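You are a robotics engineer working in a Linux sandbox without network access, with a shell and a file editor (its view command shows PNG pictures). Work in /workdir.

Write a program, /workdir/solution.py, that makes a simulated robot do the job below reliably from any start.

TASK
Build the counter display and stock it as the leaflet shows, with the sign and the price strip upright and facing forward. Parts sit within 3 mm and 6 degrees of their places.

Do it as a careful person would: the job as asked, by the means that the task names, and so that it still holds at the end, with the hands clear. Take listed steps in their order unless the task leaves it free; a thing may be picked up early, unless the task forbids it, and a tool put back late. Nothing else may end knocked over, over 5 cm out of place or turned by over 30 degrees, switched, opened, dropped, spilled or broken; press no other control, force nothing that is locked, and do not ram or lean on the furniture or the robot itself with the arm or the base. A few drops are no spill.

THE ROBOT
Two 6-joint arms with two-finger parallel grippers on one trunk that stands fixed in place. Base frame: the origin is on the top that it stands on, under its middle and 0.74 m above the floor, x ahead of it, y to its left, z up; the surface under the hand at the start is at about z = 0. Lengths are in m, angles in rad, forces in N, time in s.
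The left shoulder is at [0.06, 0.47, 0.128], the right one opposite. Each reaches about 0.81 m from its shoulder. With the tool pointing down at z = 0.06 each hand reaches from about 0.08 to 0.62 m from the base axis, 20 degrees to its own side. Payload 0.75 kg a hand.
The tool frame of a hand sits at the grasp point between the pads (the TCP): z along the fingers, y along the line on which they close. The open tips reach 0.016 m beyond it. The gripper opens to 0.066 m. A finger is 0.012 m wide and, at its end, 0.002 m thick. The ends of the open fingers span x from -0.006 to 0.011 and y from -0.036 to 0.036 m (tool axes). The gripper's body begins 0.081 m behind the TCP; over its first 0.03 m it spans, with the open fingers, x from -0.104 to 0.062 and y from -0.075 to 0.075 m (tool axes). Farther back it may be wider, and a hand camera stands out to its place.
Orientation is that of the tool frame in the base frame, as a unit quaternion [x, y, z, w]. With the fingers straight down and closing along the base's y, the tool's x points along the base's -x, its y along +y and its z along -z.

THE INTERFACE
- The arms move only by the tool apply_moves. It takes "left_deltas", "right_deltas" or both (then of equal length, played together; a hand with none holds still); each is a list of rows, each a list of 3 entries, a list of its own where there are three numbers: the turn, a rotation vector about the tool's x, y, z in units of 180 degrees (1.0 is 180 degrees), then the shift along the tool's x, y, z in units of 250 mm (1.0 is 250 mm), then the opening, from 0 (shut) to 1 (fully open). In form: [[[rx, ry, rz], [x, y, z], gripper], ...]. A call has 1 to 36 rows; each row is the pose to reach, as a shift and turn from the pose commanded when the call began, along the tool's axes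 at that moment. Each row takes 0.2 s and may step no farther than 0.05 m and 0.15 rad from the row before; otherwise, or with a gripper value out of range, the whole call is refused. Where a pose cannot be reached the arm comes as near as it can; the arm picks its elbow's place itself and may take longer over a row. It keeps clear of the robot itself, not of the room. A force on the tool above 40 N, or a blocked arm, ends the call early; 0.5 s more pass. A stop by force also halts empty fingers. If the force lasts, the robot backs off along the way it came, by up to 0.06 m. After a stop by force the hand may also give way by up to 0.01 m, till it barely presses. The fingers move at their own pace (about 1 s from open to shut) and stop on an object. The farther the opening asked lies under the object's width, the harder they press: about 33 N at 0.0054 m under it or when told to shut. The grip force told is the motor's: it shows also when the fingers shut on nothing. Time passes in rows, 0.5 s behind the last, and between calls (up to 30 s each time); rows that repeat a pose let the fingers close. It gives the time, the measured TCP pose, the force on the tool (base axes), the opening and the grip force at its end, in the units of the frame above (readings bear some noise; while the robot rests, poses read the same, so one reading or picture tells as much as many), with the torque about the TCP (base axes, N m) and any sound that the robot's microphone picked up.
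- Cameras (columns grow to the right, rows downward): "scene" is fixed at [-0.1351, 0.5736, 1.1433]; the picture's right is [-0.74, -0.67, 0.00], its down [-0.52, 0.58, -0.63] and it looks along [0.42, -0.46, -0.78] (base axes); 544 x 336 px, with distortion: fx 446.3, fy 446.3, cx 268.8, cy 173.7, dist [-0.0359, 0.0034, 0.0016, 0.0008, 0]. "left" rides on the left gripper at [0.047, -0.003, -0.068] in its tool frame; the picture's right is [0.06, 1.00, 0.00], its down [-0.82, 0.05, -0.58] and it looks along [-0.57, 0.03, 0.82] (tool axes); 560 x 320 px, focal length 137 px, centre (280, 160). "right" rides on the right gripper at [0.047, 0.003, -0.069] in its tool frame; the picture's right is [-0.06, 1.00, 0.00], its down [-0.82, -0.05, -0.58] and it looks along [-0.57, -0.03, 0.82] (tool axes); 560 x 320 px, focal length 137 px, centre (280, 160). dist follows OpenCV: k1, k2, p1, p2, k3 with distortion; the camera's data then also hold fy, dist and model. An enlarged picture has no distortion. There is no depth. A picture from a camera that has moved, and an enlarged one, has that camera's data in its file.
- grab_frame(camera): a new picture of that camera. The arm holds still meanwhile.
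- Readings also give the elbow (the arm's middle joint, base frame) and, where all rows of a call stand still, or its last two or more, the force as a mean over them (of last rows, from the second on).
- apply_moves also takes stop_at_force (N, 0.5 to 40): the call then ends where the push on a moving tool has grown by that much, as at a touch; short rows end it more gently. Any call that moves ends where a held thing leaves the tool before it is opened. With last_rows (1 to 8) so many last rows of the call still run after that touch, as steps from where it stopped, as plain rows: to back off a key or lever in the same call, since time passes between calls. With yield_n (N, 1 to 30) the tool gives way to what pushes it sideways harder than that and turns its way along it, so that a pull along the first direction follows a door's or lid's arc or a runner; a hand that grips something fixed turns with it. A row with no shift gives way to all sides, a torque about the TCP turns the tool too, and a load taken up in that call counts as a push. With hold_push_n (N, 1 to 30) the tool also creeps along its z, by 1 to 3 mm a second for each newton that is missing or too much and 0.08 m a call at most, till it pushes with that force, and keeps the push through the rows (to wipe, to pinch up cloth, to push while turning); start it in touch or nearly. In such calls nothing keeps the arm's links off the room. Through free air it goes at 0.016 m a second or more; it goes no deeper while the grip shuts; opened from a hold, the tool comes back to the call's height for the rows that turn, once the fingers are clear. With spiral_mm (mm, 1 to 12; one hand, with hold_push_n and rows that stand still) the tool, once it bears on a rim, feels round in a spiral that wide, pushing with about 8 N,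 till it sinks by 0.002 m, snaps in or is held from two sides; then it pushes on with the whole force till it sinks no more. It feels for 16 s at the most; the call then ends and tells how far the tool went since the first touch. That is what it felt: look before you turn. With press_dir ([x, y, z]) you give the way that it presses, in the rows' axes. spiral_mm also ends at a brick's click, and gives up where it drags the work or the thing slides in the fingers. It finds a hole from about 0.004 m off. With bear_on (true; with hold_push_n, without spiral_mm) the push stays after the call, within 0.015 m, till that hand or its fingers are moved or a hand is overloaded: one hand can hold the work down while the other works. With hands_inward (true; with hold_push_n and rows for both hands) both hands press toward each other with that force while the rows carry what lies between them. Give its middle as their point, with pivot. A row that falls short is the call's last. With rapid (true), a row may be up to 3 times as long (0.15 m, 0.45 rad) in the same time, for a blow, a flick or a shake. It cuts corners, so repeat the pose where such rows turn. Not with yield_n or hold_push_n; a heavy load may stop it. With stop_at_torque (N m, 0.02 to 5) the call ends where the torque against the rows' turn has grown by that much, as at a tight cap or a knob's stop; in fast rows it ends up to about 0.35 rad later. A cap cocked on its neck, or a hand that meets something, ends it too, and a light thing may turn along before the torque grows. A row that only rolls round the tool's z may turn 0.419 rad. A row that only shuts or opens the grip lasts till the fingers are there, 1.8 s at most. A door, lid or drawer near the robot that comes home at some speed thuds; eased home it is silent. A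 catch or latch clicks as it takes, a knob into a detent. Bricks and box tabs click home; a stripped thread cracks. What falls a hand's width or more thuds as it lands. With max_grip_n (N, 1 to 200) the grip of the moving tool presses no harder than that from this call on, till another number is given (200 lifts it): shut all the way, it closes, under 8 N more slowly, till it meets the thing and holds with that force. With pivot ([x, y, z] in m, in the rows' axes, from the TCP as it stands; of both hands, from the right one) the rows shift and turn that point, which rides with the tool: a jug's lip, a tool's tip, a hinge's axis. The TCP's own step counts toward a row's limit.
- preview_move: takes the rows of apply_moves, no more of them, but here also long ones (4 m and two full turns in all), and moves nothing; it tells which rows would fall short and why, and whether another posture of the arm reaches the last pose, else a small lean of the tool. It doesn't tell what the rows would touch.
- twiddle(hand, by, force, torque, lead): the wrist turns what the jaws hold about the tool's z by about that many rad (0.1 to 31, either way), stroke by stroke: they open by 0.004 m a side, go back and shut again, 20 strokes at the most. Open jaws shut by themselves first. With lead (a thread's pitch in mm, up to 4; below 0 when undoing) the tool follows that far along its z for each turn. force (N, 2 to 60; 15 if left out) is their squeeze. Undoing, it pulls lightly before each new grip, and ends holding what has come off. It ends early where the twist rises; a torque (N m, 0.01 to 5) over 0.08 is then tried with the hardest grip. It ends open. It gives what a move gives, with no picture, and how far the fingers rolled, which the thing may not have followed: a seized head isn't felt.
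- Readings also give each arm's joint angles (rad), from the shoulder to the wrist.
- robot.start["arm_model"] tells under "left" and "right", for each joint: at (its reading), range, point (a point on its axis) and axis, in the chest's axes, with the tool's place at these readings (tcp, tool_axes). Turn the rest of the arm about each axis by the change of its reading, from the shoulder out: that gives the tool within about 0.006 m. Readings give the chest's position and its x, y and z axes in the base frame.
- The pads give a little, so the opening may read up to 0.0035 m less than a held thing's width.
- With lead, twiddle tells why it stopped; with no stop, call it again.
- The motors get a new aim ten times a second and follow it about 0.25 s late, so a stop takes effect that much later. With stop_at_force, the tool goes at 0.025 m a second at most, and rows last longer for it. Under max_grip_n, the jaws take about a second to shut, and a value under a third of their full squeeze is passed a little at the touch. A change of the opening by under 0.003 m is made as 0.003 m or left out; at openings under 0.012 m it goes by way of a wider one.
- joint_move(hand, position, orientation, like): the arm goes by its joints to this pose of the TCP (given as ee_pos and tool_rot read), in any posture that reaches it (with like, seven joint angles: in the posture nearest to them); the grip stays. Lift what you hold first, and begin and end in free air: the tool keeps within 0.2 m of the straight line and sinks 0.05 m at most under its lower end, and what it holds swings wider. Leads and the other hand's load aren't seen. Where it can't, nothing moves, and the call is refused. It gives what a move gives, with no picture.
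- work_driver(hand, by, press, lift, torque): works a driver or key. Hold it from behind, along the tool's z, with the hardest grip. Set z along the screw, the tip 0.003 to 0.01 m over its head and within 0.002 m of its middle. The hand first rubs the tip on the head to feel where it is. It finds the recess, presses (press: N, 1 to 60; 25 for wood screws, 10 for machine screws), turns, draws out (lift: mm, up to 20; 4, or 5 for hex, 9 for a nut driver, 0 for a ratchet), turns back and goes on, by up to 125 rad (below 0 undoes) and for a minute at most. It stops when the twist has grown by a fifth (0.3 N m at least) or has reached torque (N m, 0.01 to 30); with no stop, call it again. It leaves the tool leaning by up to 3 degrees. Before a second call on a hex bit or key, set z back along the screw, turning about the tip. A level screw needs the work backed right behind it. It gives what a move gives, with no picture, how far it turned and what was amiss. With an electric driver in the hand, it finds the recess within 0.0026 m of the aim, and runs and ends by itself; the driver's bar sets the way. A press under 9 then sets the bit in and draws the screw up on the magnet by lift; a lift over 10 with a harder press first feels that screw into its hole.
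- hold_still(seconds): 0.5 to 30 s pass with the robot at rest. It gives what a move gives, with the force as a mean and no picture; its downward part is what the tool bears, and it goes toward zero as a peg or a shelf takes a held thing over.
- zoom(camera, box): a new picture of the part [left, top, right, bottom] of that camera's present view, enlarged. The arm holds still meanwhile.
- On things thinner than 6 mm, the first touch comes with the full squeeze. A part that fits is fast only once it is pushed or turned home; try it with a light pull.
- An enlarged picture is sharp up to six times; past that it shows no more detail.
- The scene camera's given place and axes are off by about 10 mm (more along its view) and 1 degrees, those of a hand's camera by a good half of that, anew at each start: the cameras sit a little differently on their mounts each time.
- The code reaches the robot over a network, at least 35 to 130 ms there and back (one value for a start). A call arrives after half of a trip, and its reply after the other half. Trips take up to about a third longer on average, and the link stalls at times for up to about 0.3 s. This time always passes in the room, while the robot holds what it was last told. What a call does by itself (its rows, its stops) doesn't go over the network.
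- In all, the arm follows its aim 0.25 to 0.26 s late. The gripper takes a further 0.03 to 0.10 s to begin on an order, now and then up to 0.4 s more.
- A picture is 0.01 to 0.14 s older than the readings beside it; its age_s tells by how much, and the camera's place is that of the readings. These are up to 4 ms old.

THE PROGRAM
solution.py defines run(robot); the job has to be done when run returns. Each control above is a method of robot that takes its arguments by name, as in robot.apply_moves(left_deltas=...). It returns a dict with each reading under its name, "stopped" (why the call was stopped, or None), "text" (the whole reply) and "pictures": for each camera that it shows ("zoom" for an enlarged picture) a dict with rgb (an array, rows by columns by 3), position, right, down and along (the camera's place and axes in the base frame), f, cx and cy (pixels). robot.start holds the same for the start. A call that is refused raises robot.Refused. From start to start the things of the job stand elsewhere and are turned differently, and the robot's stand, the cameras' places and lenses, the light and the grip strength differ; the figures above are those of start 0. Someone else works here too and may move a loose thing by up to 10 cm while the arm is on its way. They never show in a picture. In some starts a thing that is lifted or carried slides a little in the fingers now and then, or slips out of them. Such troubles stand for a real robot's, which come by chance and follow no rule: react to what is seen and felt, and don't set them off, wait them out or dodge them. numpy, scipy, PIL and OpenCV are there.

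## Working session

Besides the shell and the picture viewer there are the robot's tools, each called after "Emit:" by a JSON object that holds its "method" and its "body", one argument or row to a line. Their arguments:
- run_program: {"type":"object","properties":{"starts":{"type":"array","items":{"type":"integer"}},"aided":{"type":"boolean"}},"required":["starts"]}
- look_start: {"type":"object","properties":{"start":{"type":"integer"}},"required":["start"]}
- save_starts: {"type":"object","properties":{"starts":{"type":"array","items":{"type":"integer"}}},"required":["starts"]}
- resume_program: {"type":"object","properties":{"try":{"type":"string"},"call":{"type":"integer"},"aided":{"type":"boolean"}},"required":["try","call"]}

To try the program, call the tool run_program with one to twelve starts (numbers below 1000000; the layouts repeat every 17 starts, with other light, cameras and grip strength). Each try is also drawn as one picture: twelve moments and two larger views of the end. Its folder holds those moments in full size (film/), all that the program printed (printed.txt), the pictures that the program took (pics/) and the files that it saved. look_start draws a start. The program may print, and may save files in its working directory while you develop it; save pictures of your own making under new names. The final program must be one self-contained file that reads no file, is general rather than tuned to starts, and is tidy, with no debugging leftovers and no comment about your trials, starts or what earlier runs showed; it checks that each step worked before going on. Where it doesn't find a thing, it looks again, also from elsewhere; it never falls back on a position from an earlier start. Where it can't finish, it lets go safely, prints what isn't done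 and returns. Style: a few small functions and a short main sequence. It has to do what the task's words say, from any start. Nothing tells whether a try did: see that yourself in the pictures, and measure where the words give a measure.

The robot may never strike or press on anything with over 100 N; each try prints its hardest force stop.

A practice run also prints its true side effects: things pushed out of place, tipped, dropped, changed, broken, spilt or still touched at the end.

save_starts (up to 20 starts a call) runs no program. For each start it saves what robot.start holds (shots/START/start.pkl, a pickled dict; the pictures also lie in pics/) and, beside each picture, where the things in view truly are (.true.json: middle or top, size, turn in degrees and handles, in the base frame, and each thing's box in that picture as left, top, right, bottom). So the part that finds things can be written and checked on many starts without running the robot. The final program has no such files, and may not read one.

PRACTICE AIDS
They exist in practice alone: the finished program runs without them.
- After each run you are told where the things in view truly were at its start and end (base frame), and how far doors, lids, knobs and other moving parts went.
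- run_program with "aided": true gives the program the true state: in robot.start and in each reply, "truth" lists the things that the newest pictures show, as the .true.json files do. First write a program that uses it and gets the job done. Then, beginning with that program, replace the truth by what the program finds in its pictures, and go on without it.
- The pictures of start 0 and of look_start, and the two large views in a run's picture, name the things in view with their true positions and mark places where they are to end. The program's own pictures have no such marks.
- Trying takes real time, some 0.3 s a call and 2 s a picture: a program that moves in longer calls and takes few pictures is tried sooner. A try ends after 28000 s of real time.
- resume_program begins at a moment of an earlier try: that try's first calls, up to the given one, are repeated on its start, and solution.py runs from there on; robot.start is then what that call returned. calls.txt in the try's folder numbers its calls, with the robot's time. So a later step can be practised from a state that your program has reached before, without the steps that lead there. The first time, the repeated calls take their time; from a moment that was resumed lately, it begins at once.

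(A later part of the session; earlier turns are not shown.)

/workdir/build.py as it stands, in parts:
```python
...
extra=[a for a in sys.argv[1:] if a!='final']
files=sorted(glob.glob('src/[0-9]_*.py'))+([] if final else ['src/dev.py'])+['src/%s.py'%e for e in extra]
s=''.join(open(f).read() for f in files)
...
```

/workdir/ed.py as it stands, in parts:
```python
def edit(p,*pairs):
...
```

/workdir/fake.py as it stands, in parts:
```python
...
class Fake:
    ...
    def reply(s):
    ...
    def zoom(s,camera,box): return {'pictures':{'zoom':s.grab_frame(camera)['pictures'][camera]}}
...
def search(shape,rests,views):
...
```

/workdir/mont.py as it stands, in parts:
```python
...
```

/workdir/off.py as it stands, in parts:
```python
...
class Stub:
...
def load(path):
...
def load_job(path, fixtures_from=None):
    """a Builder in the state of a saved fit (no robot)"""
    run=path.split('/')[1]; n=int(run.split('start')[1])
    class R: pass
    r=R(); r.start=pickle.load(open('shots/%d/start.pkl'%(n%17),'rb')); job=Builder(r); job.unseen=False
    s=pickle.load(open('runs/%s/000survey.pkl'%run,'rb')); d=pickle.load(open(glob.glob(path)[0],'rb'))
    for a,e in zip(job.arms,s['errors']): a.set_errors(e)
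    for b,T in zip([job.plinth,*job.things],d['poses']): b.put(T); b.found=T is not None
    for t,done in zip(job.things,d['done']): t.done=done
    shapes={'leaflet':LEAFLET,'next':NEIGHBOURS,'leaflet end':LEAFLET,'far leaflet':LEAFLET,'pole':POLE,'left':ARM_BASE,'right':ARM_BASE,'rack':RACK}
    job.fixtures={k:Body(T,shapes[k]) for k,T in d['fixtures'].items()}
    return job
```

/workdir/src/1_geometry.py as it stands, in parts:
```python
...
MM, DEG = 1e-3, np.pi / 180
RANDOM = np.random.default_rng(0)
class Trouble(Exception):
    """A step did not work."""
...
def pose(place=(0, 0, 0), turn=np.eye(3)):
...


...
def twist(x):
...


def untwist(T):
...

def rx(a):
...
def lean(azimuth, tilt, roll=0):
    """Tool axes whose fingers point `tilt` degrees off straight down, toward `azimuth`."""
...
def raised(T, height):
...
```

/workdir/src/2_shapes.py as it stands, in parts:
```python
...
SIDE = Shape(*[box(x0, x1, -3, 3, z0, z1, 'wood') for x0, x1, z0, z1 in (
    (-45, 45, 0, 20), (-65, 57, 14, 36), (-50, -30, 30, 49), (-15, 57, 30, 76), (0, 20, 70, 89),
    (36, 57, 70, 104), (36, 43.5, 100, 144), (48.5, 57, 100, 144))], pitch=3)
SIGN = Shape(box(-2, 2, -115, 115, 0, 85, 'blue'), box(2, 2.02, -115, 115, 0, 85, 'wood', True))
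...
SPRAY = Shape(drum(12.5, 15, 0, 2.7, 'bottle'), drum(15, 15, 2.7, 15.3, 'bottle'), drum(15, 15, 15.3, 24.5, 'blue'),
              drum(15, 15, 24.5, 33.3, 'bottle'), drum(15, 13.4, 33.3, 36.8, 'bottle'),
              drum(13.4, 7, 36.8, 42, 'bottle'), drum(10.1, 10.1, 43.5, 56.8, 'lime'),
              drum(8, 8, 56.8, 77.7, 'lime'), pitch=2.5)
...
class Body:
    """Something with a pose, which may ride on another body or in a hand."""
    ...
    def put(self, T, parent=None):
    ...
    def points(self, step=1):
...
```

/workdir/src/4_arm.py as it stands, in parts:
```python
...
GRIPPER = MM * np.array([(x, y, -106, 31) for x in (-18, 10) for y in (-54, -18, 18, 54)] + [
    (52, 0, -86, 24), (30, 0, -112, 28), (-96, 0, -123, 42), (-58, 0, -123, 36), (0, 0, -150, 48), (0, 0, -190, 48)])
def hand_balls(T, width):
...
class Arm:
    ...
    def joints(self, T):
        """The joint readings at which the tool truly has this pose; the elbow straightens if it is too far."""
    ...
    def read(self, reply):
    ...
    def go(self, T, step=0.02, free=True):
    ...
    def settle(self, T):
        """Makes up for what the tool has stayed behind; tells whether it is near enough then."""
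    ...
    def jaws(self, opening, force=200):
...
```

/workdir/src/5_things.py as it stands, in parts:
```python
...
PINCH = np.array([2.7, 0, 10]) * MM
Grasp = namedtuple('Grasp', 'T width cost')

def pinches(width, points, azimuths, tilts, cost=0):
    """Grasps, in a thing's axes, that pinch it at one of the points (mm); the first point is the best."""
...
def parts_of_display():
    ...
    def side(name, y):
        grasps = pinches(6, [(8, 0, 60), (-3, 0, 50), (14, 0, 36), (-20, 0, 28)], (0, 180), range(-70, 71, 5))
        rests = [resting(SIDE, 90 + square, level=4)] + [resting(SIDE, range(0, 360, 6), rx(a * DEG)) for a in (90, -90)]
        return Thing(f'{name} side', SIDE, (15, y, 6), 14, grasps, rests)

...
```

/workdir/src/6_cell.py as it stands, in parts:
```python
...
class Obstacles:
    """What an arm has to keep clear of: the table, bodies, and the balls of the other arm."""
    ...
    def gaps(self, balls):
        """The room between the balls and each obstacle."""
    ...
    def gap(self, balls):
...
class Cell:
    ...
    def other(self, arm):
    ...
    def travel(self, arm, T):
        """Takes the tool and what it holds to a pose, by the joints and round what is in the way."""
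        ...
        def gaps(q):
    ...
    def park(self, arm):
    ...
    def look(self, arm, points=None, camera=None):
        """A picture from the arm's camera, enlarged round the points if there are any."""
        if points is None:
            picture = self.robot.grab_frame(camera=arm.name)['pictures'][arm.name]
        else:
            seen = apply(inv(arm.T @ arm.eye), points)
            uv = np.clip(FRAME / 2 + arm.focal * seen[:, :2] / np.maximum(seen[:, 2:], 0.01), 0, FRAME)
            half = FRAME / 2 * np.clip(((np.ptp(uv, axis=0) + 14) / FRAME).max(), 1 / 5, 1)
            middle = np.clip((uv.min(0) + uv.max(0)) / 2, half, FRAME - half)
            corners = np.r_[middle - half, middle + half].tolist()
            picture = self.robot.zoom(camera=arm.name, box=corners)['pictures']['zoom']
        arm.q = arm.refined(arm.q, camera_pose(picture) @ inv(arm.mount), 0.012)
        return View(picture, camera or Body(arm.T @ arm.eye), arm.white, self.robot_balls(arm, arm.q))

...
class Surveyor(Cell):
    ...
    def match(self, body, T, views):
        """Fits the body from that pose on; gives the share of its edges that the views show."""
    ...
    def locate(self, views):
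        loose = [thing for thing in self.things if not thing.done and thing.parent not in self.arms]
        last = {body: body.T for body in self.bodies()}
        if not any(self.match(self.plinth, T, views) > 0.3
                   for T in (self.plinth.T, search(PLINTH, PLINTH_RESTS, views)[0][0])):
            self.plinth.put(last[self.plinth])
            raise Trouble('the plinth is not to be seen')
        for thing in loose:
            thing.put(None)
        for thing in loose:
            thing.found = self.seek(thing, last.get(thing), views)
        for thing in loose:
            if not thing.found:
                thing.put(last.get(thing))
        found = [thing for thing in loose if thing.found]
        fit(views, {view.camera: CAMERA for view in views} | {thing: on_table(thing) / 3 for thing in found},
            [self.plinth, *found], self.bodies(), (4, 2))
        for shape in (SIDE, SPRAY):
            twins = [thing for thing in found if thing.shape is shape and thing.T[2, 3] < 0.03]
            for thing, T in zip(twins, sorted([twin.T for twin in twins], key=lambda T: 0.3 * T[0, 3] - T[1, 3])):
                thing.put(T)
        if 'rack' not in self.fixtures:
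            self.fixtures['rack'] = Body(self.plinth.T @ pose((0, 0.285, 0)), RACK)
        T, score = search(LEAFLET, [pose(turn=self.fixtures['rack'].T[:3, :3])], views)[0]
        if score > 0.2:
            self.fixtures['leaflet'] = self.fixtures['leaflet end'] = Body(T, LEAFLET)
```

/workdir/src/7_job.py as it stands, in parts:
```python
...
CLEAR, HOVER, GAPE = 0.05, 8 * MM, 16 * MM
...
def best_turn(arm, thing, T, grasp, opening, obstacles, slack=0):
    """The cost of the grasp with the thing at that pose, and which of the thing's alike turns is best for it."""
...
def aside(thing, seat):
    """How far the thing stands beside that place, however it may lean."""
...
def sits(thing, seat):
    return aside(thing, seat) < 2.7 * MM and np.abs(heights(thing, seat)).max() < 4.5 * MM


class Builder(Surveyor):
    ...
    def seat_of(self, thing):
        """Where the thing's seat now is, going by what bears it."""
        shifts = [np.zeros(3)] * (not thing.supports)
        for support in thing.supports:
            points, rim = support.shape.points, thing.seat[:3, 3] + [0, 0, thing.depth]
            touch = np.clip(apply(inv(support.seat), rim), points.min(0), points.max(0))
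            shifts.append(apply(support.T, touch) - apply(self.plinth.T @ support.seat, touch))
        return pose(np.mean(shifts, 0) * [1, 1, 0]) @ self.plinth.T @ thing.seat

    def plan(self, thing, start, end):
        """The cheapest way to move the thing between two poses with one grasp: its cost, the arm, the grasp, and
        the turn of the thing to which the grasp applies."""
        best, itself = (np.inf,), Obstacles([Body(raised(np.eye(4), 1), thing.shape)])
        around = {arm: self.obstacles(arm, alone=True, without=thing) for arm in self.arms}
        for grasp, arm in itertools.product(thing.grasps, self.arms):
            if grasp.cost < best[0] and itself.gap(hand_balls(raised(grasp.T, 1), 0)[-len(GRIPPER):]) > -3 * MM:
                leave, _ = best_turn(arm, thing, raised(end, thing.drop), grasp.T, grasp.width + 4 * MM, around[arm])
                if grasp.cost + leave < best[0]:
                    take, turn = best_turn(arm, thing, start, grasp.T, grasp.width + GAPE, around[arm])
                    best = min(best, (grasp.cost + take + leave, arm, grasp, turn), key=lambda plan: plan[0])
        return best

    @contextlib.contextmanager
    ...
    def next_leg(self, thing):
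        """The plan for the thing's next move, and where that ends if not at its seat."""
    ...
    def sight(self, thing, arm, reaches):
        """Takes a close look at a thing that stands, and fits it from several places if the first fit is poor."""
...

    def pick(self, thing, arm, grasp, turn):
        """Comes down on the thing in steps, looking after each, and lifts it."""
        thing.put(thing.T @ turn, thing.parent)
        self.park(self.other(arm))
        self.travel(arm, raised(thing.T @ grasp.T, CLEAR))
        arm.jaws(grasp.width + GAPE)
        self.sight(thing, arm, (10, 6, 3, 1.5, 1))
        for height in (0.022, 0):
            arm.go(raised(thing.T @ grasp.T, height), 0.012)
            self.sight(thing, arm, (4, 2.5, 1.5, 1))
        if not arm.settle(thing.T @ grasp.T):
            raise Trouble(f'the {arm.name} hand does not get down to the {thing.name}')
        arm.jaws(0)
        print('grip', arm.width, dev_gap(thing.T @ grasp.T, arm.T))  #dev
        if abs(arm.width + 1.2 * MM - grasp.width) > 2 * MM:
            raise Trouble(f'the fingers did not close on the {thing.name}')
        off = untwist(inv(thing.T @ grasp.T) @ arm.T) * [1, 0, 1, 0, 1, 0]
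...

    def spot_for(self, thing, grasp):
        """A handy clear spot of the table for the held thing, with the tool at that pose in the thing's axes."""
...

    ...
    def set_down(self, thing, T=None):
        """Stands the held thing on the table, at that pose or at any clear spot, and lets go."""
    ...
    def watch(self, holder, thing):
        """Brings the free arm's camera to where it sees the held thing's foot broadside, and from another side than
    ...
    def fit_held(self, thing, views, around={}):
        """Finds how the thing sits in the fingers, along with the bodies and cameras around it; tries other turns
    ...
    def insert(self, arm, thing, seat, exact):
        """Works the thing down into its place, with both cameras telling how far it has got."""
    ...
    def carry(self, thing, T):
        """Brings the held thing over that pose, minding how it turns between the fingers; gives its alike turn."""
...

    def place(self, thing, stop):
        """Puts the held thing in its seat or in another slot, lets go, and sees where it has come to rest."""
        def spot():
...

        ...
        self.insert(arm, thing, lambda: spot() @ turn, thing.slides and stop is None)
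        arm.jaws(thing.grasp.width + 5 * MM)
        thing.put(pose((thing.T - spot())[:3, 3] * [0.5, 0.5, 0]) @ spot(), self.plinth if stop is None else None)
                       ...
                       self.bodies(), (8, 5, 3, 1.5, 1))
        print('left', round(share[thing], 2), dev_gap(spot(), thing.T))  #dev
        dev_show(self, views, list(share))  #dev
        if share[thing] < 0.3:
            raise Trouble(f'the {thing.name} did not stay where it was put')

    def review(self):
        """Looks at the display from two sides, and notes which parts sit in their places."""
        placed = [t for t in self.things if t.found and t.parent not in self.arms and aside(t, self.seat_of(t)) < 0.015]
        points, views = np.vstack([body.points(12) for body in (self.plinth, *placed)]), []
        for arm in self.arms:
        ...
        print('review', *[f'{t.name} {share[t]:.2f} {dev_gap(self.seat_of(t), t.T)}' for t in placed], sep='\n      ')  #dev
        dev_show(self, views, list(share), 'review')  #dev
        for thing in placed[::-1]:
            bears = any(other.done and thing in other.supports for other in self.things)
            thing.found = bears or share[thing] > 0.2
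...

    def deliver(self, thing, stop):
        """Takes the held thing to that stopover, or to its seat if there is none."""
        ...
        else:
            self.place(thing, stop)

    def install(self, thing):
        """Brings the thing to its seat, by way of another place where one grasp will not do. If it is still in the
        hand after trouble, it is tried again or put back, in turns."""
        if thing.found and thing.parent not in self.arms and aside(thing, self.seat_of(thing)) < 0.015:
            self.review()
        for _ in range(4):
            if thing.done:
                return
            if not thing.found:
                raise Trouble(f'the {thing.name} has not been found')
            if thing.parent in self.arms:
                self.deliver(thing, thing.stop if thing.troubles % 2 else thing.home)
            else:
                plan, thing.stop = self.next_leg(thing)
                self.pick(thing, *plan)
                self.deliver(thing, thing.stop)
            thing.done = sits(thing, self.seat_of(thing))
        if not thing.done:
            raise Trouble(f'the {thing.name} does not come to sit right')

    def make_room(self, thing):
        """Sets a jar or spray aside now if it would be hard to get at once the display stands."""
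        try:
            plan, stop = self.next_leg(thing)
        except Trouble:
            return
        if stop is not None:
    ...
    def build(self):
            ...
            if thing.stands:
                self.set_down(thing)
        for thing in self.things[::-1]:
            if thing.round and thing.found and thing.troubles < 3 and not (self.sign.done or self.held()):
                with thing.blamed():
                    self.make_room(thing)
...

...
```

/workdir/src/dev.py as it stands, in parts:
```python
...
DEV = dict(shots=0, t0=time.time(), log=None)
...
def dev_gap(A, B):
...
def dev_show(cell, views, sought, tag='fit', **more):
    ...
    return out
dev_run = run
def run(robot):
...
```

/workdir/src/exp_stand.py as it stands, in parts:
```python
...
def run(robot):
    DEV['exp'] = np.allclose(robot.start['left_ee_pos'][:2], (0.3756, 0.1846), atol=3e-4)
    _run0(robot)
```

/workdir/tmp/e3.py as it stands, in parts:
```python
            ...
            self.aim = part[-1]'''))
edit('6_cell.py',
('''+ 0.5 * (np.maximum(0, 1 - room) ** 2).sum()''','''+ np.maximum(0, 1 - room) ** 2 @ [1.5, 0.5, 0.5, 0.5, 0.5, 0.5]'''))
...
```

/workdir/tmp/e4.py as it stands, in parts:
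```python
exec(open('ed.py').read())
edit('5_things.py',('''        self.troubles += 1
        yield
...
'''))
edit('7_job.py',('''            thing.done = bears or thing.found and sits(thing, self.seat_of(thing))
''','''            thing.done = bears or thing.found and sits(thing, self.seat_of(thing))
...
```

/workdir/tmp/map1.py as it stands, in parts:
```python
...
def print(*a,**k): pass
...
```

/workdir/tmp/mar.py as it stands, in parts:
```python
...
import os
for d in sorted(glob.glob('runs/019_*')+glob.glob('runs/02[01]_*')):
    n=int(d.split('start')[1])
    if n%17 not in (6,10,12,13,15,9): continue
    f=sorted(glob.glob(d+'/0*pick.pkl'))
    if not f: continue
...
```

```bash
cd /workdir; cat > tmp/sg.py <<'EOF'
import glob,re
for d in sorted(glob.glob('runs/019_*')+glob.glob('runs/02*_*')):
    L=open(d+'/log.txt').read().split('\n'); cur=None; out=[]; last=None; n=0
    for l in L:
        m=re.match(r' *\d+ == (.*?) (left|right) \d',l)
        if m: cur=m.group(1); n=0
        if cur=='sign' and 'heights' in l: last=l.split('heights')[1]; n+=1
        if cur=='sign' and re.match(r' *\d+ left ',l): out.append('n%d'%n+last+' ->'+l.split('left')[1])
        if l.strip().startswith('sign '): out.append('REV'+l.strip()[4:])
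    if out: print(d[5:],' '.join(out))
EOF
python3 tmp/sg.py | cut -c1-250
```

```text
019_start10 n2 0.3 2.7 [0.7 0.2 1.5 | 0.6 -0.3 -0.1] -> 0.78 [0.7 0.6 -0.4 | -0.1 -0.6 -0.1] REV 0.99 [0.7 -0.0 0.2 | -0.1 -0.2 -0.5]
019_start12 n4 -0.6 -0.1 [1.0 0.4 -0.4 | 0.1 -0.1 0.4] -> 0.9 [1.3 0.6 -0.5 | 0.2 -0.1 0.3] REV 0.81 [1.0 -0.2 0.2 | 0.1 -0.4 0.0]
019_start14 n2 0.4 0.7 [0.1 0.6 0.6 | 0.1 -0.2 0.0] -> 1.0 [0.3 -0.0 -0.2 | 0.0 -0.3 -0.0] REV 0.73 [-1.0 -0.4 0.6 | -0.2 0.9 -0.2]
019_start15 n4 0.8 1.7 [0.3 -1.2 1.3 | -0.2 0.0 -0.0] -> 0.99 [0.2 -1.0 0.2 | -0.1 -0.0 0.1] REV 0.96 [0.6 -1.3 0.0 | 0.2 0.3 0.1]
019_start16 n2 1.7 3.0 [0.4 -1.7 2.3 | -0.3 -0.7 -0.1] -> 0.96 [0.8 -1.2 -0.3 | -0.3 -0.4 -0.1] REV 0.86 [1.1 -1.5 -0.2 | 0.1 -0.2 -0.2]
019_start2 n4 -1.5 -0.2 [0.8 1.4 -0.8 | -0.3 -0.3 0.0] -> 0.73 [0.6 1.0 -0.9 | 0.2 -0.3 -0.0] REV 0.71 [0.8 -0.9 0.4 | 0.2 -0.8 0.0]
019_start3 n3 2.0 3.6 [0.4 0.2 2.8 | -0.4 -0.0 -0.1] -> 0.89 [0.6 0.3 0.5 | 0.2 -0.2 -0.1] REV 0.85 [-0.0 -1.4 -0.0 | 0.3 -0.1 0.2]
019_start5 n7 0.7 0.8 [1.0 -0.6 0.7 | 0.0 -0.1 0.1] -> 0.6 [0.1 -1.0 1.2 | 0.1 -0.4 0.1] REV 0.97 [-0.8 -2.1 0.4 | 0.2 -0.5 0.1]
019_start8 n3 -1.3 -0.2 [0.1 -0.7 -0.8 | -0.3 -0.1 -0.3] -> 0.95 [0.3 -0.7 -0.8 | -0.1 -0.1 -0.1] REV 0.99 [0.2 -2.7 -0.2 | 0.2 -0.3 0.4]
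020_start1 n2 0.2 0.4 [1.2 -0.3 0.3 | 0.0 -0.6 -0.0] -> 0.96 [1.5 -0.5 0.2 | 0.1 -0.7 0.0] REV 0.92 [-0.7 -1.3 1.1 | -0.2 0.9 -0.4]
020_start17 n2 0.1 1.0 [0.7 -0.3 0.5 | -0.2 -0.0 -0.1] -> 0.97 [0.6 -0.4 0.0 | 0.2 -0.3 -0.0] REV 0.97 [1.0 -0.4 0.2 | 0.2 0.6 0.0]
020_start20 n2 2.3 3.2 [-0.2 0.3 2.8 | -0.2 0.3 0.1] -> 0.92 [-0.3 0.5 0.9 | 0.3 0.4 0.1] REV 0.98 [0.7 1.3 -0.0 | 0.4 0.1 0.0]
020_start24 n4 1.7 2.8 [0.2 -0.2 2.2 | 0.3 -0.1 0.1] -> 0.92 [0.3 0.5 0.3 | -0.2 -0.4 -0.1] REV 0.83 [0.6 -2.1 0.1 | 0.4 -0.3 0.3]
020_start28 n3 0.4 1.0 [-0.1 0.4 0.7 | 0.1 -0.1 -0.1] -> 0.9 [0.5 1.2 0.7 | 0.1 -0.5 -0.1] REV 0.77 [0.7 1.6 0.3 | 0.1 -0.4 -0.0]
020_start30 n2 -0.2 0.1 [0.4 -0.5 -0.0 | 0.1 0.4 0.1] -> 0.68 [0.5 0.1 -0.7 | -0.0 -0.2 0.1] REV 0.81 [0.7 0.2 0.9 | 0.0 -0.4 -0.3]
020_start37 n3 0.8 1.6 [0.7 -0.3 1.2 | 0.2 -0.1 -0.0] -> 0.84 [0.6 -0.3 0.7 | -0.1 -0.1 0.0] REV 0.78 [1.5 -0.4 0.4 | 0.3 -0.1 0.4]
020_start4 n3 0.7 1.0 [0.5 -0.1 0.8 | -0.1 -0.3 -0.0] -> 1.0 [0.3 -0.0 0.7 | -0.2 -0.1 0.1] REV 0.92 [0.7 0.1 0.4 | -0.1 -0.5 -0.3]
020_start43 n3 1.6 2.2 [0.6 -0.9 1.9 | -0.1 -0.2 0.4] -> 0.88 [0.7 -0.2 -0.2 | -0.6 -0.2 -0.0] REV 0.98 [0.8 -0.3 0.5 | -0.0 -0.6 -0.1]
020_start44 n2 0.8 2.2 [0.4 -0.7 1.5 | 0.3 -0.1 -0.2] -> 0.9 [0.2 -0.9 1.2 | 0.2 0.1 -0.2] REV 0.68 [0.5 -2.6 1.4 | 0.3 0.8 0.2]
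021_start17 n2 -5.3 -0.1 [0.2 -0.8 -2.7 | -1.3 0.6 0.2] -> 0.89 [0.2 0.4 0.0 | -0.3 -0.1 -0.1] REV 0.97 [-0.6 0.6 0.7 | -0.2 0.4 -0.4]
021_start23 n3 0.8 0.8 [0.4 -0.7 0.8 | -0.0 -0.1 -0.1] -> 0.99 [0.7 -0.2 0.4 | 0.1 -0.5 -0.1] REV 0.98 [-0.1 -2.1 0.7 | -0.0 -0.1 -0.1]
021_start26 n5 -1.6 0.5 [0.4 0.2 -0.6 | -0.5 -0.4 -0.0] -> 0.85 [0.9 -0.8 0.7 | 0.1 -0.6 -0.2] REV 0.63 [-0.6 -4.3 1.7 | -0.1 1.2 -0.1] REV 0.82 [1.1 -4.5 -0.1 | 0.4 -0.7 0.1] n3 1.5 2.4 [0.3 1.1 2.0 | 0.2 -0.1 -0.1] -> 0.81 [0.6 1.6 1.5 | 0.2 0.1 -0
021_start35 n2 2.8 3.4 [0.7 -1.1 3.1 | -0.2 -0.5 0.1] -> 0.81 [0.5 -1.4 -0.2 | -0.4 -0.3 0.0] REV 0.87 [0.4 -0.5 0.6 | 0.0 -0.4 0.1]
021_start37 n2 1.0 1.4 [1.2 1.0 1.2 | 0.1 -0.3 -0.2] -> 0.83 [0.9 0.8 -0.9 | 0.0 -0.5 -0.1] REV 0.68 [1.1 0.5 -0.2 | -0.1 -0.6 -0.2]
021_start51 n3 3.3 4.4 [1.0 0.1 3.8 | -0.2 -0.6 0.0] -> 0.9 [0.6 0.0 0.8 | -0.3 -0.4 -0.1] REV 0.96 [-0.2 -0.6 0.6 | 0.1 0.0 -0.2]
021_start60 n4 0.9 1.7 [1.0 -1.5 1.3 | -0.2 -0.3 0.1] -> 0.86 [0.5 2.8 0.7 | -0.3 -0.6 0.0] n7 -2.7 1.1 [0.3 -0.6 -0.8 | 0.9 -0.8 0.2] -> 0.86 [1.6 -0.7 -0.9 | 0.3 -0.5 0.0] REV 0.95 [0.0 -2.3 1.1 | -0.1 -0.1 -0.2]
021_start66 n3 -0.6 0.5 [0.6 0.6 -0.0 | -0.3 -0.3 -0.2] -> 0.88 [0.7 0.4 -0.6 | -0.0 -0.5 -0.0] REV 0.94 [0.2 -3.1 -0.1 | -0.1 0.0 -0.1] REV 0.98 [0.2 -2.6 -0.3 | -0.1 0.0 0.1] REV 0.93 [0.5 -3.1 -0.9 | -0.0 0.3 0.0] REV 0.67 [0.0 -2.3 -1.3 | -0.2 0.
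```

```bash
cd /workdir; cat > tmp/sg2.py <<'EOF'
import sys
exec(open('off.py').read())
import re
for run in sys.argv[1:]:
    L=open('runs/%s/log.txt'%run).read().split('\n'); on=False; print(run); row=''
    for l in L:
        m=re.match(r' *\d+ == (.*)',l)
        if m:
            if m.group(1).startswith('sign'): on=True
            if on: print(row); row=re.sub(' direct.*tilt','',m.group(1))[:28].ljust(30)
        m=re.search(r'#(\d+)(fit|review)',l)
        if m and on:
            d=pickle.load(open('runs/%s/%s%s.pkl'%(run,m.group(1),m.group(2)),'rb'))
            if 6 in d['sought'] and 0 in d['sought']:
                P=d['poses']; x=untwist(inv(P[0]@pose((0.061,0,0.11)))@P[6]); 
                row+=' %s:%.1f,%.1f'%(m.group(1),x[0]/MM,x[1]/MM)
    print(row)
EOF
python3 - 021_start26 021_start66 021_start23 020_start24 019_start8 < tmp/sg2.py | cut -c1-200
```

```text
021_start26

sign left 0.48 -40 [ 0.  0.    065:-2.1,4.3 066:-1.0,-0.5 067:-0.8,9.6 068:-1.4,2.6 069:-1.3,-2.0 070:-0.7,-1.7
spray left 0.16 -30 [ 0.  0.   076:-0.4,-1.2 077:-0.4,-1.7 078:-0.6,-3.3
spray left 1.69 60 [ 0.  0.    084:-0.3,-4.7 085:0.5,-5.6 086:0.7,-6.0
spray right 0.32 -30 [ 0.  0   092:0.2,-6.0 093:0.4,-6.0 094:-0.2,-4.5
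spray right 0.27 -30 [ 0.  0   100:0.3,-5.2 101:0.5,-5.3 102:0.4,-5.3
red jar right 0.17 -30 [ 0.    108:-0.2,-5.5 109:-0.4,-5.5 110:-0.4,-5.5
orange jar right 0.22 -30 [    116:-0.3,-6.7 117:-0.3,-6.2 118:-0.8,-6.6
teal jar right 0.23 -30 [ 0.   124:-0.5,-6.6 125:-0.2,-6.6 126:0.1,-6.6
purple jar right 0.16 -20 [    132:-0.1,-6.5 133:-0.1,-6.5 134:-0.2,-6.5 135:-0.4,-6.3 136:-0.6,-4.0 137:0.6,-4.7
sign right 0.28 -40 [ 0.  0.   143:-0.8,-1.7 144:0.0,6.7 145:-0.0,0.8 146:-0.1,1.5 147:1.0,1.0
021_start66

sign left 0.28 -40 [ 0.  0.    057:5.2,3.6 058:1.8,-2.1 059:1.7,-0.2 060:1.2,0.4
spray left 0.16 -30 [ 0.  0.   066:-0.1,-0.8 067:-0.3,-1.4 068:-0.2,-1.3
spray right 0.57 -30 [ 0.  0   074:-0.0,-1.8 075:0.4,-0.4 076:0.3,-0.8
spray right 0.3 -30 [ 0.  0.   082:1.2,-0.8 083:1.5,-0.4 084:1.4,-0.4
spray right 0.36 -30 [ 0.  0   090:0.6,-0.0 091:0.4,1.7 092:0.7,0.6
red jar right 0.23 -20 [ 0.    098:0.9,0.6 099:1.1,0.7 100:1.2,0.5
orange jar right 0.2 -30 [ 0   106:0.9,0.4 107:1.3,0.7 108:1.8,0.5
teal jar right 0.23 -30 [ 0.   114:1.5,0.3 115:1.6,0.3 116:1.7,0.3 117:1.5,0.3
purple jar right 0.17 -30 [    123:1.6,0.1 124:1.6,0.2 125:2.2,-1.3 126:1.8,-2.5 127:2.3,-2.1 128:2.5,-2.7 129:2.8,-2.0 130:2.4,-1.8
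021_start23

sign left 0.28 -40 [ 0.  0.    066:1.4,5.3 067:1.6,1.2 068:0.9,-1.3 069:1.0,-0.8
spray left 0.18 -30 [ 0.  0.   075:1.0,-1.4 076:1.1,-0.8 077:1.0,-1.5
spray right 0.31 -30 [ 0.  0   083:1.0,-1.4 084:1.0,0.1 085:0.5,-1.0
spray right 0.26 -30 [ 0.  0   091:1.0,-1.5 092:1.1,1.1 093:0.6,-1.0
spray right 0.27 -30 [ 0.  0   099:0.9,-0.5 100:1.2,1.0 101:0.9,-0.3
red jar left 0.41 -30 [ 0.     107:1.5,-1.2 108:1.5,-1.6 109:1.3,-1.7
orange jar right 0.42 -30 [    115:1.3,-1.7 116:1.1,-1.7 117:0.7,-2.2
teal jar right 0.2 -30 [ 0.    123:0.9,-2.2 124:0.8,-2.2 125:0.8,-2.2
purple jar right 0.16 -30 [    131:1.3,-2.0 132:1.5,-1.9 133:1.8,-1.8 134:1.5,-2.0
020_start24

sign left 0.28 -40 [ 0.  0.    060:2.0,5.7 061:-0.3,2.1 062:-0.3,-1.6 063:0.1,0.3 064:0.3,0.5
spray left 0.16 -30 [ 0.  0.   070:0.4,0.0 071:0.5,0.0 072:0.3,-0.2
spray left 0.59 -40 [ 0.  0.   078:1.5,0.6 079:1.6,0.5 080:1.0,0.9
spray right 0.31 -30 [ 0.  0   086:0.7,-0.4 087:1.0,0.7 088:0.5,-0.6
spray right 0.28 -30 [ 0.  0   094:1.0,-0.5 095:1.8,0.2 096:1.5,-0.2
red jar right 0.38 -40 [ 0.    102:1.2,-0.2 103:1.2,-0.2 104:1.1,-0.2
orange jar left 0.21 -30 [ 0  
orange jar left 1.13 -40 [ 0   112:0.8,-0.1 113:1.0,-0.2 114:1.1,-0.3
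teal jar right 0.27 -30 [ 0.   120:1.6,-0.3 121:1.7,-0.3 122:1.7,-0.3 123:1.7,-0.3 124:0.8,-0.3
purple jar right 0.19 -30 [    130:1.4,-1.5 131:1.7,-0.5 132:1.3,-1.5 133:1.8,-1.9
019_start8

sign left 0.07 -20 [ 0.  0.    043:0.0,-3.7 044:0.7,0.3 045:0.6,-1.8 046:0.4,-0.9
spray left 0.16 -30 [ 0.  0.   051:-0.3,-1.4 052:-0.3,-2.1 053:-0.3,-1.8
spray left 0.41 -40 [ 0.  0.   058:-0.4,-1.7 059:-0.6,-1.7 060:-0.3,-1.8
spray right 0.31 -30 [ 0.  0   065:-0.5,-1.9 066:-0.1,1.4 067:-0.2,-1.8
spray right 0.33 -30 [ 0.  0   072:0.1,-2.1 073:0.1,-1.0 074:0.3,-1.8
red jar right 2.24 40 [ 0.     079:0.3,-1.8 080:0.3,-1.8 081:0.2,-2.2
orange jar left 2.41 50 [ 0.   088:0.4,-2.2 089:0.4,-2.2 090:0.4,-2.1
orange jar left 2.39 50 [ 0.   095:1.5,-2.4 096:1.7,-2.5 097:1.9,-2.7
teal jar right 0.77 -30 [ 0.   102:1.8,-2.7 103:1.9,-2.7 104:2.2,-2.7
purple jar left 0.43 -30 [ 0   109:2.2,-2.7 110:2.2,-2.7 111:1.5,-3.9 112:1.3,-2.9
```

```bash
cd /workdir; cat > tmp/sg3.py <<'EOF'
import sys
exec(open('off.py').read())
import re
for run in sys.argv[1:]:
    L=open('runs/%s/log.txt'%run).read().split('\n'); on=False; print(run); row=''
    for l in L:
        m=re.match(r' *\d+ == (.*)',l)
        if m:
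            if on and row: print(row)
            if m.group(1).startswith('sign'): on=True; row=''; skip=True
            elif on: row=re.sub(' direct.*tilt','',m.group(1))[:26].ljust(27); skip=False
        m=re.search(r'#(\d+)(fit)',l)
        if m and on and not skip:
            d=pickle.load(open('runs/%s/%s%s.pkl'%(run,m.group(1),m.group(2)),'rb'))
            if 6 in d['sought'] and 0 in d['sought']:
                P=d['poses']; ob=Obstacles([Body(P[6],SIGN)])
                g=min(ob.gaps(v['balls'])[0] for v in d['views'])
                row+=' %s:%.0f(%.1f)'%(m.group(1),g/MM,(inv(P[0])@P[6])[1,3]/MM)
    print(row)
EOF
python3 - 021_start26 021_start66 021_start23 020_start24 019_start8 020_start44 021_start60 < tmp/sg3.py | grep -v "jar" | cut -c1-200
```

```text
021_start26
spray left 0.16 -30 [ 0.    076:20(-1.2) 077:20(-1.7) 078:13(-3.3)
spray left 1.69 60 [ 0.  0  084:26(-4.7) 085:22(-5.6) 086:20(-6.0)
spray right 0.32 -30 [ 0.   092:18(-6.0) 093:16(-6.0) 094:13(-4.5)
spray right 0.27 -30 [ 0.   100:24(-5.2) 101:18(-5.3) 102:17(-5.3)

021_start66
spray left 0.16 -30 [ 0.    066:20(-0.8) 067:14(-1.4) 068:8(-1.3)
spray right 0.57 -30 [ 0.   074:19(-1.8) 075:16(-0.4) 076:6(-0.8)
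spray right 0.3 -30 [ 0.    082:17(-0.8) 083:17(-0.4) 084:6(-0.4)
spray right 0.36 -30 [ 0.   090:20(-0.0) 091:17(1.7) 092:11(0.6)
021_start23
spray left 0.18 -30 [ 0.    075:17(-1.4) 076:17(-0.8) 077:14(-1.5)
spray right 0.31 -30 [ 0.   083:10(-1.4) 084:10(0.1) 085:8(-1.0)
spray right 0.26 -30 [ 0.   091:13(-1.5) 092:15(1.1) 093:7(-1.0)
spray right 0.27 -30 [ 0.   099:20(-0.5) 100:14(1.0) 101:12(-0.3)
020_start24
spray left 0.16 -30 [ 0.    070:19(0.0) 071:14(0.0) 072:10(-0.2)
spray left 0.59 -40 [ 0.    078:21(0.6) 079:20(0.5) 080:13(0.9)
spray right 0.31 -30 [ 0.   086:18(-0.4) 087:18(0.7) 088:9(-0.6)
spray right 0.28 -30 [ 0.   094:20(-0.5) 095:17(0.2) 096:9(-0.2)
019_start8
spray left 0.16 -30 [ 0.    051:18(-1.4) 052:18(-2.1) 053:12(-1.8)
spray left 0.41 -40 [ 0.    058:8(-1.7) 059:7(-1.7) 060:5(-1.8)
spray right 0.31 -30 [ 0.   065:11(-1.9) 066:12(1.4) 067:9(-1.8)
spray right 0.33 -30 [ 0.   072:18(-2.1) 073:18(-1.0) 074:15(-1.8)
020_start44
spray left 0.16 -30 [ 0.    064:18(-2.0) 065:13(-2.3) 066:10(-3.0)
spray right 0.27 -30 [ 0.   072:20(-2.5) 073:16(-2.8) 074:9(-3.3)
spray left 2.03 -40 [ 0.    080:29(-2.0) 081:29(-2.4) 082:27(-2.5)
spray right 0.3 -30 [ 0.    088:16(-2.5) 089:15(-2.2) 090:10(-1.6)
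021_start60
spray left 0.16 -30 [ 0.    088:24(0.3) 089:19(0.1) 090:15(0.0)
spray left 1.72 60 [ 0.  0  096:23(-0.6) 097:21(-1.1) 098:17(-0.8)
spray right 0.31 -30 [ 0.   104:20(-1.1) 105:17(1.2) 106:16(-0.4)
spray right 0.28 -30 [ 0.   112:22(-0.4) 113:18(-0.4) 114:18(-0.3)
```

```bash
cd /workdir; cat > tmp/mv.py <<'EOF'
import glob,re,numpy as np
for d in sorted(glob.glob('runs/01[5-9]_*')+glob.glob('runs/02*_*')):
    try: L=open(d+'/log.txt').read().split('\n')
    except: continue
    at={}; ev=[]; pend=None; order=0
    for l in L:
        m=re.match(r' *\d+ +at (.*?) \(array\(\[(.*?)\]',l)
        if m:
            p=np.array([float(x) for x in m.group(2).split(',')]); n=m.group(1)
            if n==pend and n in at and n!='spray': ev.append('%s #%d %s -> %s (%.0f mm)'%(n,order,at[n][:2],p[:2],1000*np.linalg.norm(p-at[n]))); pend=None
            at[n]=p
        if re.match(r' *\d+ grip',l): order+=1
        m=re.search(r'Trouble: the (.*) is not where it was',l)
        if m:
            pend=m.group(1)
            if pend=='spray': ev.append('spray #%d'%order)
    print(d[5:],'; '.join(ev))
EOF
python3 tmp/mv.py | cut -c1-220 | awk 'NF>1'; ls -d runs/01[5-9]_* runs/02*_* | wc -l
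```

```text
016_start11 spray #9; spray #10; spray #10; spray #10; spray #10; spray #10
016_start13 spray #8; spray #8; spray #10; spray #10
016_start2 price strip #2 [-0.03   0.232] -> [-0.04   0.226] (12 mm); price strip #2 [-0.04   0.226] -> [ 0.307 -0.611] (906 mm)
016_start3 sign #6 [0.074 0.301] -> [0.057 0.518] (218 mm); sign #6 [0.057 0.518] -> [0.062 0.518] (5 mm); spray #6; spray #6; spray #6; spray #6
016_start9 spray #9
017_start12 white board #3 [-0.221 -0.154] -> [-0.279 -0.162] (59 mm)
017_start14 green board #3 [-0.225 -0.219] -> [-0.213 -0.167] (53 mm)
017_start4 white board #2 [-0.146 -0.301] -> [-0.201 -0.261] (68 mm)
017_start7 white board #2 [-0.229 -0.251] -> [-0.292 -0.224] (69 mm)
019_start2 teal jar #12 [-0.233 -0.193] -> [-0.193 -0.253] (72 mm)
019_start3 white board #2 [-0.233 -0.277] -> [-0.234 -0.277] (1 mm); white board #2 [-0.234 -0.277] -> [-0.227 -0.275] (7 mm); green board #4 [-0.01  -0.281] -> [ 0.038 -0.301] (52 mm)
019_start8 white board #2 [-0.193 -0.267] -> [-0.175 -0.212] (58 mm)
020_start1 purple jar #15 [ 0.121 -0.17 ] -> [ 0.023 -0.181] (99 mm)
020_start20 white board #2 [-0.228 -0.276] -> [-0.322 -0.271] (94 mm)
020_start24 orange jar #12 [0.14 0.08] -> [0.131 0.019] (62 mm)
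020_start28 purple jar #13 [-0.102 -0.429] -> [-0.054 -0.479] (69 mm)
021_start23 green board #5 [-0.018 -0.31 ] -> [-0.097 -0.298] (80 mm)
021_start51 green board #5 [-0.01  -0.288] -> [-0.091 -0.272] (83 mm)
021_start60 red jar #14 [ 0.064 -0.33 ] -> [-0.039 -0.309] (105 mm)
59
```

```bash
cd /workdir; cp -r src old/src_4; cat ed.py; python3 - <<'EOF'
exec(open('ed.py').read())
edit('5_things.py',
("Grasp = namedtuple('Grasp', 'T width cost')", "Grasp = namedtuple('Grasp', 'T width cost lean', defaults=[np.eye(4)])"),
("""        grasps = pinches(6, [(8, 0, 60), (-3, 0, 50), (14, 0, 36), (-20, 0, 28)], (0, 180), range(-70, 71, 5))
""", """        grasps = pinches(6, [(8, 0, 60), (-3, 0, 50), (16, 0, 48)], (0, 180), range(-55, 56, 5))
        play = [pose(turn=rx(a * DEG)) for a in (-3.5, 3.5)]
        grasps += [grasp._replace(lean=T, cost=grasp.cost + 0.25) for grasp in grasps for T in play]
"""))
edit('6_cell.py',
("""        for shape in (SIDE, SPRAY):
            twins = [thing for thing in found if thing.shape is shape and thing.T[2, 3] < 0.03]
            for thing, T in zip(twins, sorted([twin.T for twin in twins], key=lambda T: 0.3 * T[0, 3] - T[1, 3])):
""", """        for shape, way in ((SIDE, (0.3, 1)), (SPRAY, (0.3, -1))):
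            twins = [thing for thing in found if thing.shape is shape and thing.T[2, 3] < 0.03]
            for thing, T in zip(twins, sorted([twin.T for twin in twins], key=lambda T: T[:2, 3] @ way)):
"""),
("""            picture = self.robot.zoom(camera=arm.name, box=corners)['pictures']['zoom']
""", """            picture = self.robot.zoom(camera=arm.name, box=corners)['pictures']['zoom']
"""))
edit('7_job.py',
("""    return aside(thing, seat) < 2.7 * MM and""", """    return aside(thing, seat) < (2 if thing.slides else 2.7) * MM and"""),
("""        return pose(np.mean(shifts, 0) * [1, 1, 0]) @ self.plinth.T @ thing.seat
""", """        return pose(np.mean(shifts, 0) * [1, 0.5 if thing.slides else 1, 0]) @ self.plinth.T @ thing.seat
"""),
(("""        for grasp, arm in itertools.product(thing.grasps, self.arms):""", """        return best
"""), """        for grasp, arm in itertools.product(thing.grasps, self.arms):
            cost = grasp.cost + 0.5 * thing.troubles * RANDOM.random()
            if cost < best[0] and itself.gap(hand_balls(raised(grasp.T, 1), 0)[-len(GRIPPER):]) > -3 * MM:
                cost += best_turn(arm, thing, raised(end, thing.drop), grasp.T, grasp.width + 4 * MM, around[arm])[0]
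                if cost < best[0]:
                    take, turn = best_turn(arm, thing, start, grasp.lean @ grasp.T, grasp.width + GAPE, around[arm])
                    best = min(best, (cost + take, arm, grasp, turn), key=lambda plan: plan[0])
"""),
)
EOF
sed -n 48,66p src/7_job.py
```

```text
def edit(p,*pairs):
    s=open('src/'+p).read()
    for a,b in pairs:
        if isinstance(a,tuple):
            i=s.index(a[0]); j=s.index(a[1],i) if a[1] else len(s); s=s[:i]+b+s[j:]
        else:
            assert s.count(a)==1,(p,a,s.count(a))
            s=s.replace(a,b)
    open('src/'+p,'w').write(s)
        self.sign = next(thing for thing in self.things if thing.shape is SIGN)

    def seat_of(self, thing):
        """Where the thing's seat now is, going by what bears it."""
        shifts = [np.zeros(3)] * (not thing.supports)
        for support in thing.supports:
            points, rim = support.shape.points, thing.seat[:3, 3] + [0, 0, thing.depth]
            touch = np.clip(apply(inv(support.seat), rim), points.min(0), points.max(0))
            shifts.append(apply(support.T, touch) - apply(self.plinth.T @ support.seat, touch))
        return pose(np.mean(shifts, 0) * [1, 0.5 if thing.slides else 1, 0]) @ self.plinth.T @ thing.seat

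    def plan(self, thing, start, end):
        """The cheapest way to move the thing between two poses with one grasp: its cost, the arm, the grasp, and
        the turn of the thing to which the grasp applies."""
        best, itself = (np.inf,), Obstacles([Body(raised(np.eye(4), 1), thing.shape)])
        around = {arm: self.obstacles(arm, alone=True, without=thing) for arm in self.arms}
        for grasp, arm in itertools.product(thing.grasps, self.arms):
            cost = grasp.cost + 0.5 * thing.troubles * RANDOM.random()
            if cost < best[0] and itself.gap(hand_balls(raised(grasp.T, 1), 0)[-len(GRIPPER):]) > -3 * MM:
```

```bash
cd /workdir; python3 - <<'EOF'
exec(open('ed.py').read())
edit('7_job.py',
(("""    def pick(self, thing, arm, grasp, turn):""", """    def spot_for("""), '''    def grip(self, thing, arm, grasp, turn):
        """Comes down on the thing in steps, looking after each, and pinches it."""
        def tool(height=0):
            return raised(thing.T @ grasp.lean @ grasp.T, height)

        thing.put(thing.T @ turn, thing.parent)
        self.park(self.other(arm))
        self.travel(arm, tool(CLEAR))
        arm.jaws(grasp.width + GAPE)
        self.sight(thing, arm, (10, 6, 3, 1.5, 1))
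        for height in (0.022, 0):
            arm.go(tool(height), 0.012)
            self.sight(thing, arm, (4, 2.5, 1.5, 1))
        if not arm.settle(tool()):
            raise Trouble(f'the {arm.name} hand does not get down to the {thing.name}')
        arm.jaws(0)
        print('grip', arm.width, dev_gap(tool(), arm.T))  #dev
        if abs(arm.width + 1.2 * MM - grasp.width) > 2 * MM:
            raise Trouble(f'the fingers did not close on the {thing.name}')
        off = untwist(inv(tool()) @ arm.T) * [1, 0, 1, 0, 1, 0]
        thing.home, thing.grasp = thing.T, grasp
        thing.put(arm.T @ inv(grasp.T @ twist(off)), arm)

    def pick(self, thing, arm, grasp, turn):
        self.grip(thing, arm, grasp, turn)
        arm.go(raised(arm.T, thing.depth + 0.025), 0.01)
        self.fit_held(thing, [self.look(arm, thing.points(5))])

'''),
(("""    def place(self, thing, stop):""", """        arm.jaws(thing.grasp.width + 5 * MM)"""), '''    def place(self, thing, stop, turn):
        """Lets the held thing down, so turned, into its seat or another slot; lets go, and sees where it rests."""
        def spot():
            return self.seat_of(thing) if stop is None else stop

        arm = thing.parent
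        self.watch(arm, thing)
        self.insert(arm, thing, lambda: spot() @ turn, thing.slides and stop is None)
'''),
("""        else:
            self.place(thing, stop)
""", """        else:
            self.place(thing, stop, self.carry(thing, self.seat_of(thing) if stop is None else stop))
"""),
("""        if thing.found and thing.parent not in self.arms and aside(thing, self.seat_of(thing)) < 0.015:
            self.review()
        for _ in range(4):
            if thing.done:
                return
            if not thing.found:
                raise Trouble(f'the {thing.name} has not been found')
            if thing.parent in self.arms:
                self.deliver(thing, thing.stop if thing.troubles % 2 else thing.home)
            else:
                plan, thing.stop = self.next_leg(thing)
                self.pick(thing, *plan)
                self.deliver(thing, thing.stop)
            thing.done = sits(thing, self.seat_of(thing))
        if not thing.done:
            raise Trouble(f'the {thing.name} does not come to sit right')
""", """        if not thing.found:
            raise Trouble(f'the {thing.name} has not been found')
        for _ in range(4):
            if thing.parent in self.arms:
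                self.deliver(thing, thing.stop if thing.troubles % 2 else thing.home)
            else:
                plan, thing.stop = self.next_leg(thing)
                if thing.slides and self.near_seat(thing):
                    self.grip(thing, *plan)
                    self.place(thing, None, np.eye(4))
                else:
                    self.pick(thing, *plan)
                    self.deliver(thing, thing.stop)
            thing.done = sits(thing, self.seat_of(thing))
            if thing.done:
                return
        raise Trouble(f'the {thing.name} does not come to sit right')
"""),
("""    def review(self):""", """    def near_seat(self, thing):
        return thing.found and thing.parent not in self.arms and aside(thing, self.seat_of(thing)) < 0.015

    def review(self):"""),
("""        placed = [t for t in self.things if t.found and t.parent not in self.arms and aside(t, self.seat_of(t)) < 0.015]
""", """        placed = list(filter(self.near_seat, self.things))
"""),
("""                self.set_down(thing)
        for thing in self.things[::-1]:""", """                self.set_down(thing)
        if any(self.near_seat(thing) and not thing.done for thing in self.things):
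            self.review()
        for thing in self.things[::-1]:"""),
("""        print('left', round(share[thing], 2), dev_gap(spot(), thing.T))  #dev
""", """        print('left', round(share[thing], 2), dev_gap(spot(), thing.T))  #dev
        dev_sign(self)  #dev
"""),
("""        dev_show(self, views, list(share), 'review')  #dev
""", """        dev_show(self, views, list(share), 'review')  #dev
        dev_sign(self)  #dev
"""),
)
edit('6_cell.py',
("""            picture = self.robot.zoom(camera=arm.name, box=corners)['pictures']['zoom']
""", """            reply = self.robot.zoom(camera=arm.name, box=corners)
            DEV['truth'] = DEV.get('truth', [])[-3:] + [reply.get('truth', [])]  #dev
            picture = reply['pictures']['zoom']
"""))
s=open('src/dev.py').read()
s=s.replace("dev_run = run", '''def dev_sign(cell):
    seen = {}
    for truth in DEV.get('truth', []):
        for t in truth:
            if t['name'] == 'stepped side': seen['RL'[t['centre'][1] > cell.plinth.T[1, 3]]] = t
            elif t['name'] in ('blue header sign', 'display plinth'): seen[t['name'][0]] = t
    if 'b' in seen and seen['b']['centre'][2] > 0.12:
        print('true', {k: (*t['centre'][:2], t['yaw']) for k, t in sorted(seen.items())}, 'est', dev_gap(cell.plinth.T @ cell.sign.seat, cell.sign.T))
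dev_run = run''')
open('src/dev.py','w').write(s)
s=open('src/exp_stand.py').read()
s=s.replace("np.allclose(robot.start['left_ee_pos'][:2], (0.3756, 0.1846), atol=3e-4)","np.allclose(robot.start['left_ee_pos'][:2], EXP_AT, atol=3e-4)")
open('src/exp_stand.py','w').write(s)
import pickle
for n in (8,11,16,2): print(n,pickle.load(open('shots/%d/start.pkl'%n,'rb'))['left_ee_pos'])
EOF
python3 build.py; cat > tmp/mar2.py <<'EOF'
exec(open('off.py').read())
for d in sorted(glob.glob('runs/019_*')+glob.glob('runs/02[01]_*')):
    n=int(d.split('start')[1])
    if n%17 not in (6,10,12,13,15,9,0,1,4,2,5,7): continue
    f=sorted(glob.glob(d+'/0*pick.pkl'))
    if not f: continue
    job=load_job(f[0]); R,L=job.things[:2]
    if R.T[2,3]>0.02 or R.done: continue
    t=time.time(); print(d[5:],n%17,end=' ')
    plan,stop=job.next_leg(R)
    if stop is not None:
        R.put(stop); plan,stop=job.next_leg(R); arm,g,turn=plan
        for a in job.arms:
            a.in_step=True; a.get_in_step=lambda:None; a.follow=(lambda a: lambda path,free=True: setattr(a,'q',path[-1]))(a)
            a.q=a.joints(pose((0.27, -0.5 * a.sign, 0.24), lean(0, 10)))
        ok=0
        for k in range(3):
            q=arm.q
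            try: job.travel(arm,raised(R.T@g.lean@g.T,CLEAR)); ok+=1
            except Trouble: pass
            arm.q=q
        print('      lean',untwist(g.lean)[3].round(2),'routes',ok,'%.0f s'%(time.time()-t))
EOF
timeout 560 python3 - < tmp/mar2.py
```

```text
8 [0.3334, 0.3378, 0.3089]
11 [0.4074, 0.3209, 0.2509]
16 [0.3615, 0.2858, 0.2377]
2 [0.3411, 0.0983, 0.2567]
1551 lines
019_start10 10 == right side left 1.86 direct inf tilt -15 [ 8.  0. 60.] [0.327 0.093 0.007]
== right side right 0.82 direct 0.82 tilt -35 [ 8.  0. 60.] None
      lean 0.06 routes 3 5 s
019_start12 12 == right side left 2.19 direct inf tilt -15 [ 8.  0. 60.] [0.341 0.1   0.006]
== right side right 1.15 direct 1.15 tilt -35 [16.  0. 48.] None
      lean 0.06 routes 3 13 s
019_start15 15 == right side left 1.84 direct inf tilt -15 [ 8.  0. 60.] [0.315 0.085 0.006]
== right side right 0.8 direct 0.8 tilt -35 [ 8.  0. 60.] None
      lean 0.06 routes 3 6 s
019_start2 2 == right side left 0.72 direct 0.72 tilt -30 [ 8.  0. 60.] None
019_start4 4 == right side right 2.09 direct 2.09 tilt 55 [-3.  0. 50.] None
019_start5 5 == right side left 1.2 direct 1.2 tilt -35 [16.  0. 48.] None
020_start1 1 == right side right 1.75 direct 1.75 tilt 55 [-3.  0. 50.] None
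020_start17 0 == right side right 1.75 direct 1.75 tilt 55 [-3.  0. 50.] None
020_start23 6 == right side left 2.02 direct inf tilt -15 [ 8.  0. 60.] [0.321 0.056 0.006]
== right side right 0.98 direct 0.98 tilt -35 [16.  0. 48.] None
      lean 0.06 routes 3 6 s
020_start24 7 == right side left 0.63 direct 0.63 tilt -50 [ 8.  0. 60.] None
020_start26 9 == right side left 2.27 direct inf tilt -15 [ 8.  0. 60.] [0.368 0.068 0.006]
== right side right 1.23 direct 1.23 tilt 50 [ 8.  0. 60.] None
      lean 0.06 routes 3 5 s
020_start30 13 == right side left 1.82 direct inf tilt -15 [ 8.  0. 60.] [0.326 0.094 0.008]
== right side right 0.78 direct 0.78 tilt -35 [ 8.  0. 60.] None
      lean 0.06 routes 3 7 s
020_start4 4 == right side right 1.92 direct 1.92 tilt 55 [-3.  0. 50.] None
020_start43 9 == right side left 2.26 direct inf tilt -15 [ 8.  0. 60.] [0.361 0.084 0.006]
== right side right 1.22 direct 1.22 tilt 50 [ 8.  0. 60.] None
      lean 0.06 routes 3 5 s
020_start44 10 == right side left 1.87 direct inf tilt -15 [ 8.  0. 60.] [0.323 0.089 0.006]
== right side right 0.83 direct 0.83 tilt -35 [ 8.  0. 60.] None
      lean 0.06 routes 3 7 s
021_start1 1 == right side right 1.76 direct 1.76 tilt 55 [-3.  0. 50.] None
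021_start17 0 == right side right 1.75 direct 1.75 tilt 55 [-3.  0. 50.] None
021_start23 6 == right side left 2.02 direct inf tilt -15 [ 8.  0. 60.] [0.32  0.056 0.006]
== right side right 0.98 direct 0.98 tilt -35 [16.  0. 48.] None
      lean 0.06 routes 3 5 s
021_start26 9 == right side left 2.28 direct inf tilt -15 [ 8.  0. 60.] [0.368 0.068 0.006]
== right side right 1.24 direct 1.24 tilt 50 [ 8.  0. 60.] None
      lean 0.06 routes 3 7 s
021_start35 1 == right side right 1.67 direct 1.67 tilt 55 [-3.  0. 50.] None
021_start51 0 == right side right 1.79 direct 1.79 tilt 55 [-3.  0. 50.] None
021_start57 6 == right side left 2.0 direct inf tilt -15 [ 8.  0. 60.] [0.339 0.053 0.006]
== right side right 0.96 direct 0.96 tilt -35 [16.  0. 48.] None
      lean 0.06 routes 3 9 s
021_start60 9 == right side left 2.28 direct inf tilt -15 [ 8.  0. 60.] [0.363 0.077 0.006]
== right side right 1.24 direct 1.24 tilt 50 [ 8.  0. 60.] None
      lean 0.06 routes 3 7 s
021_start66 15 == right side left 1.87 direct inf tilt -15 [ 8.  0. 60.] [0.319 0.081 0.006]
== right side right 0.83 direct 0.83 tilt -35 [ 8.  0. 60.] None
      lean 0.06 routes 3 5 s
```

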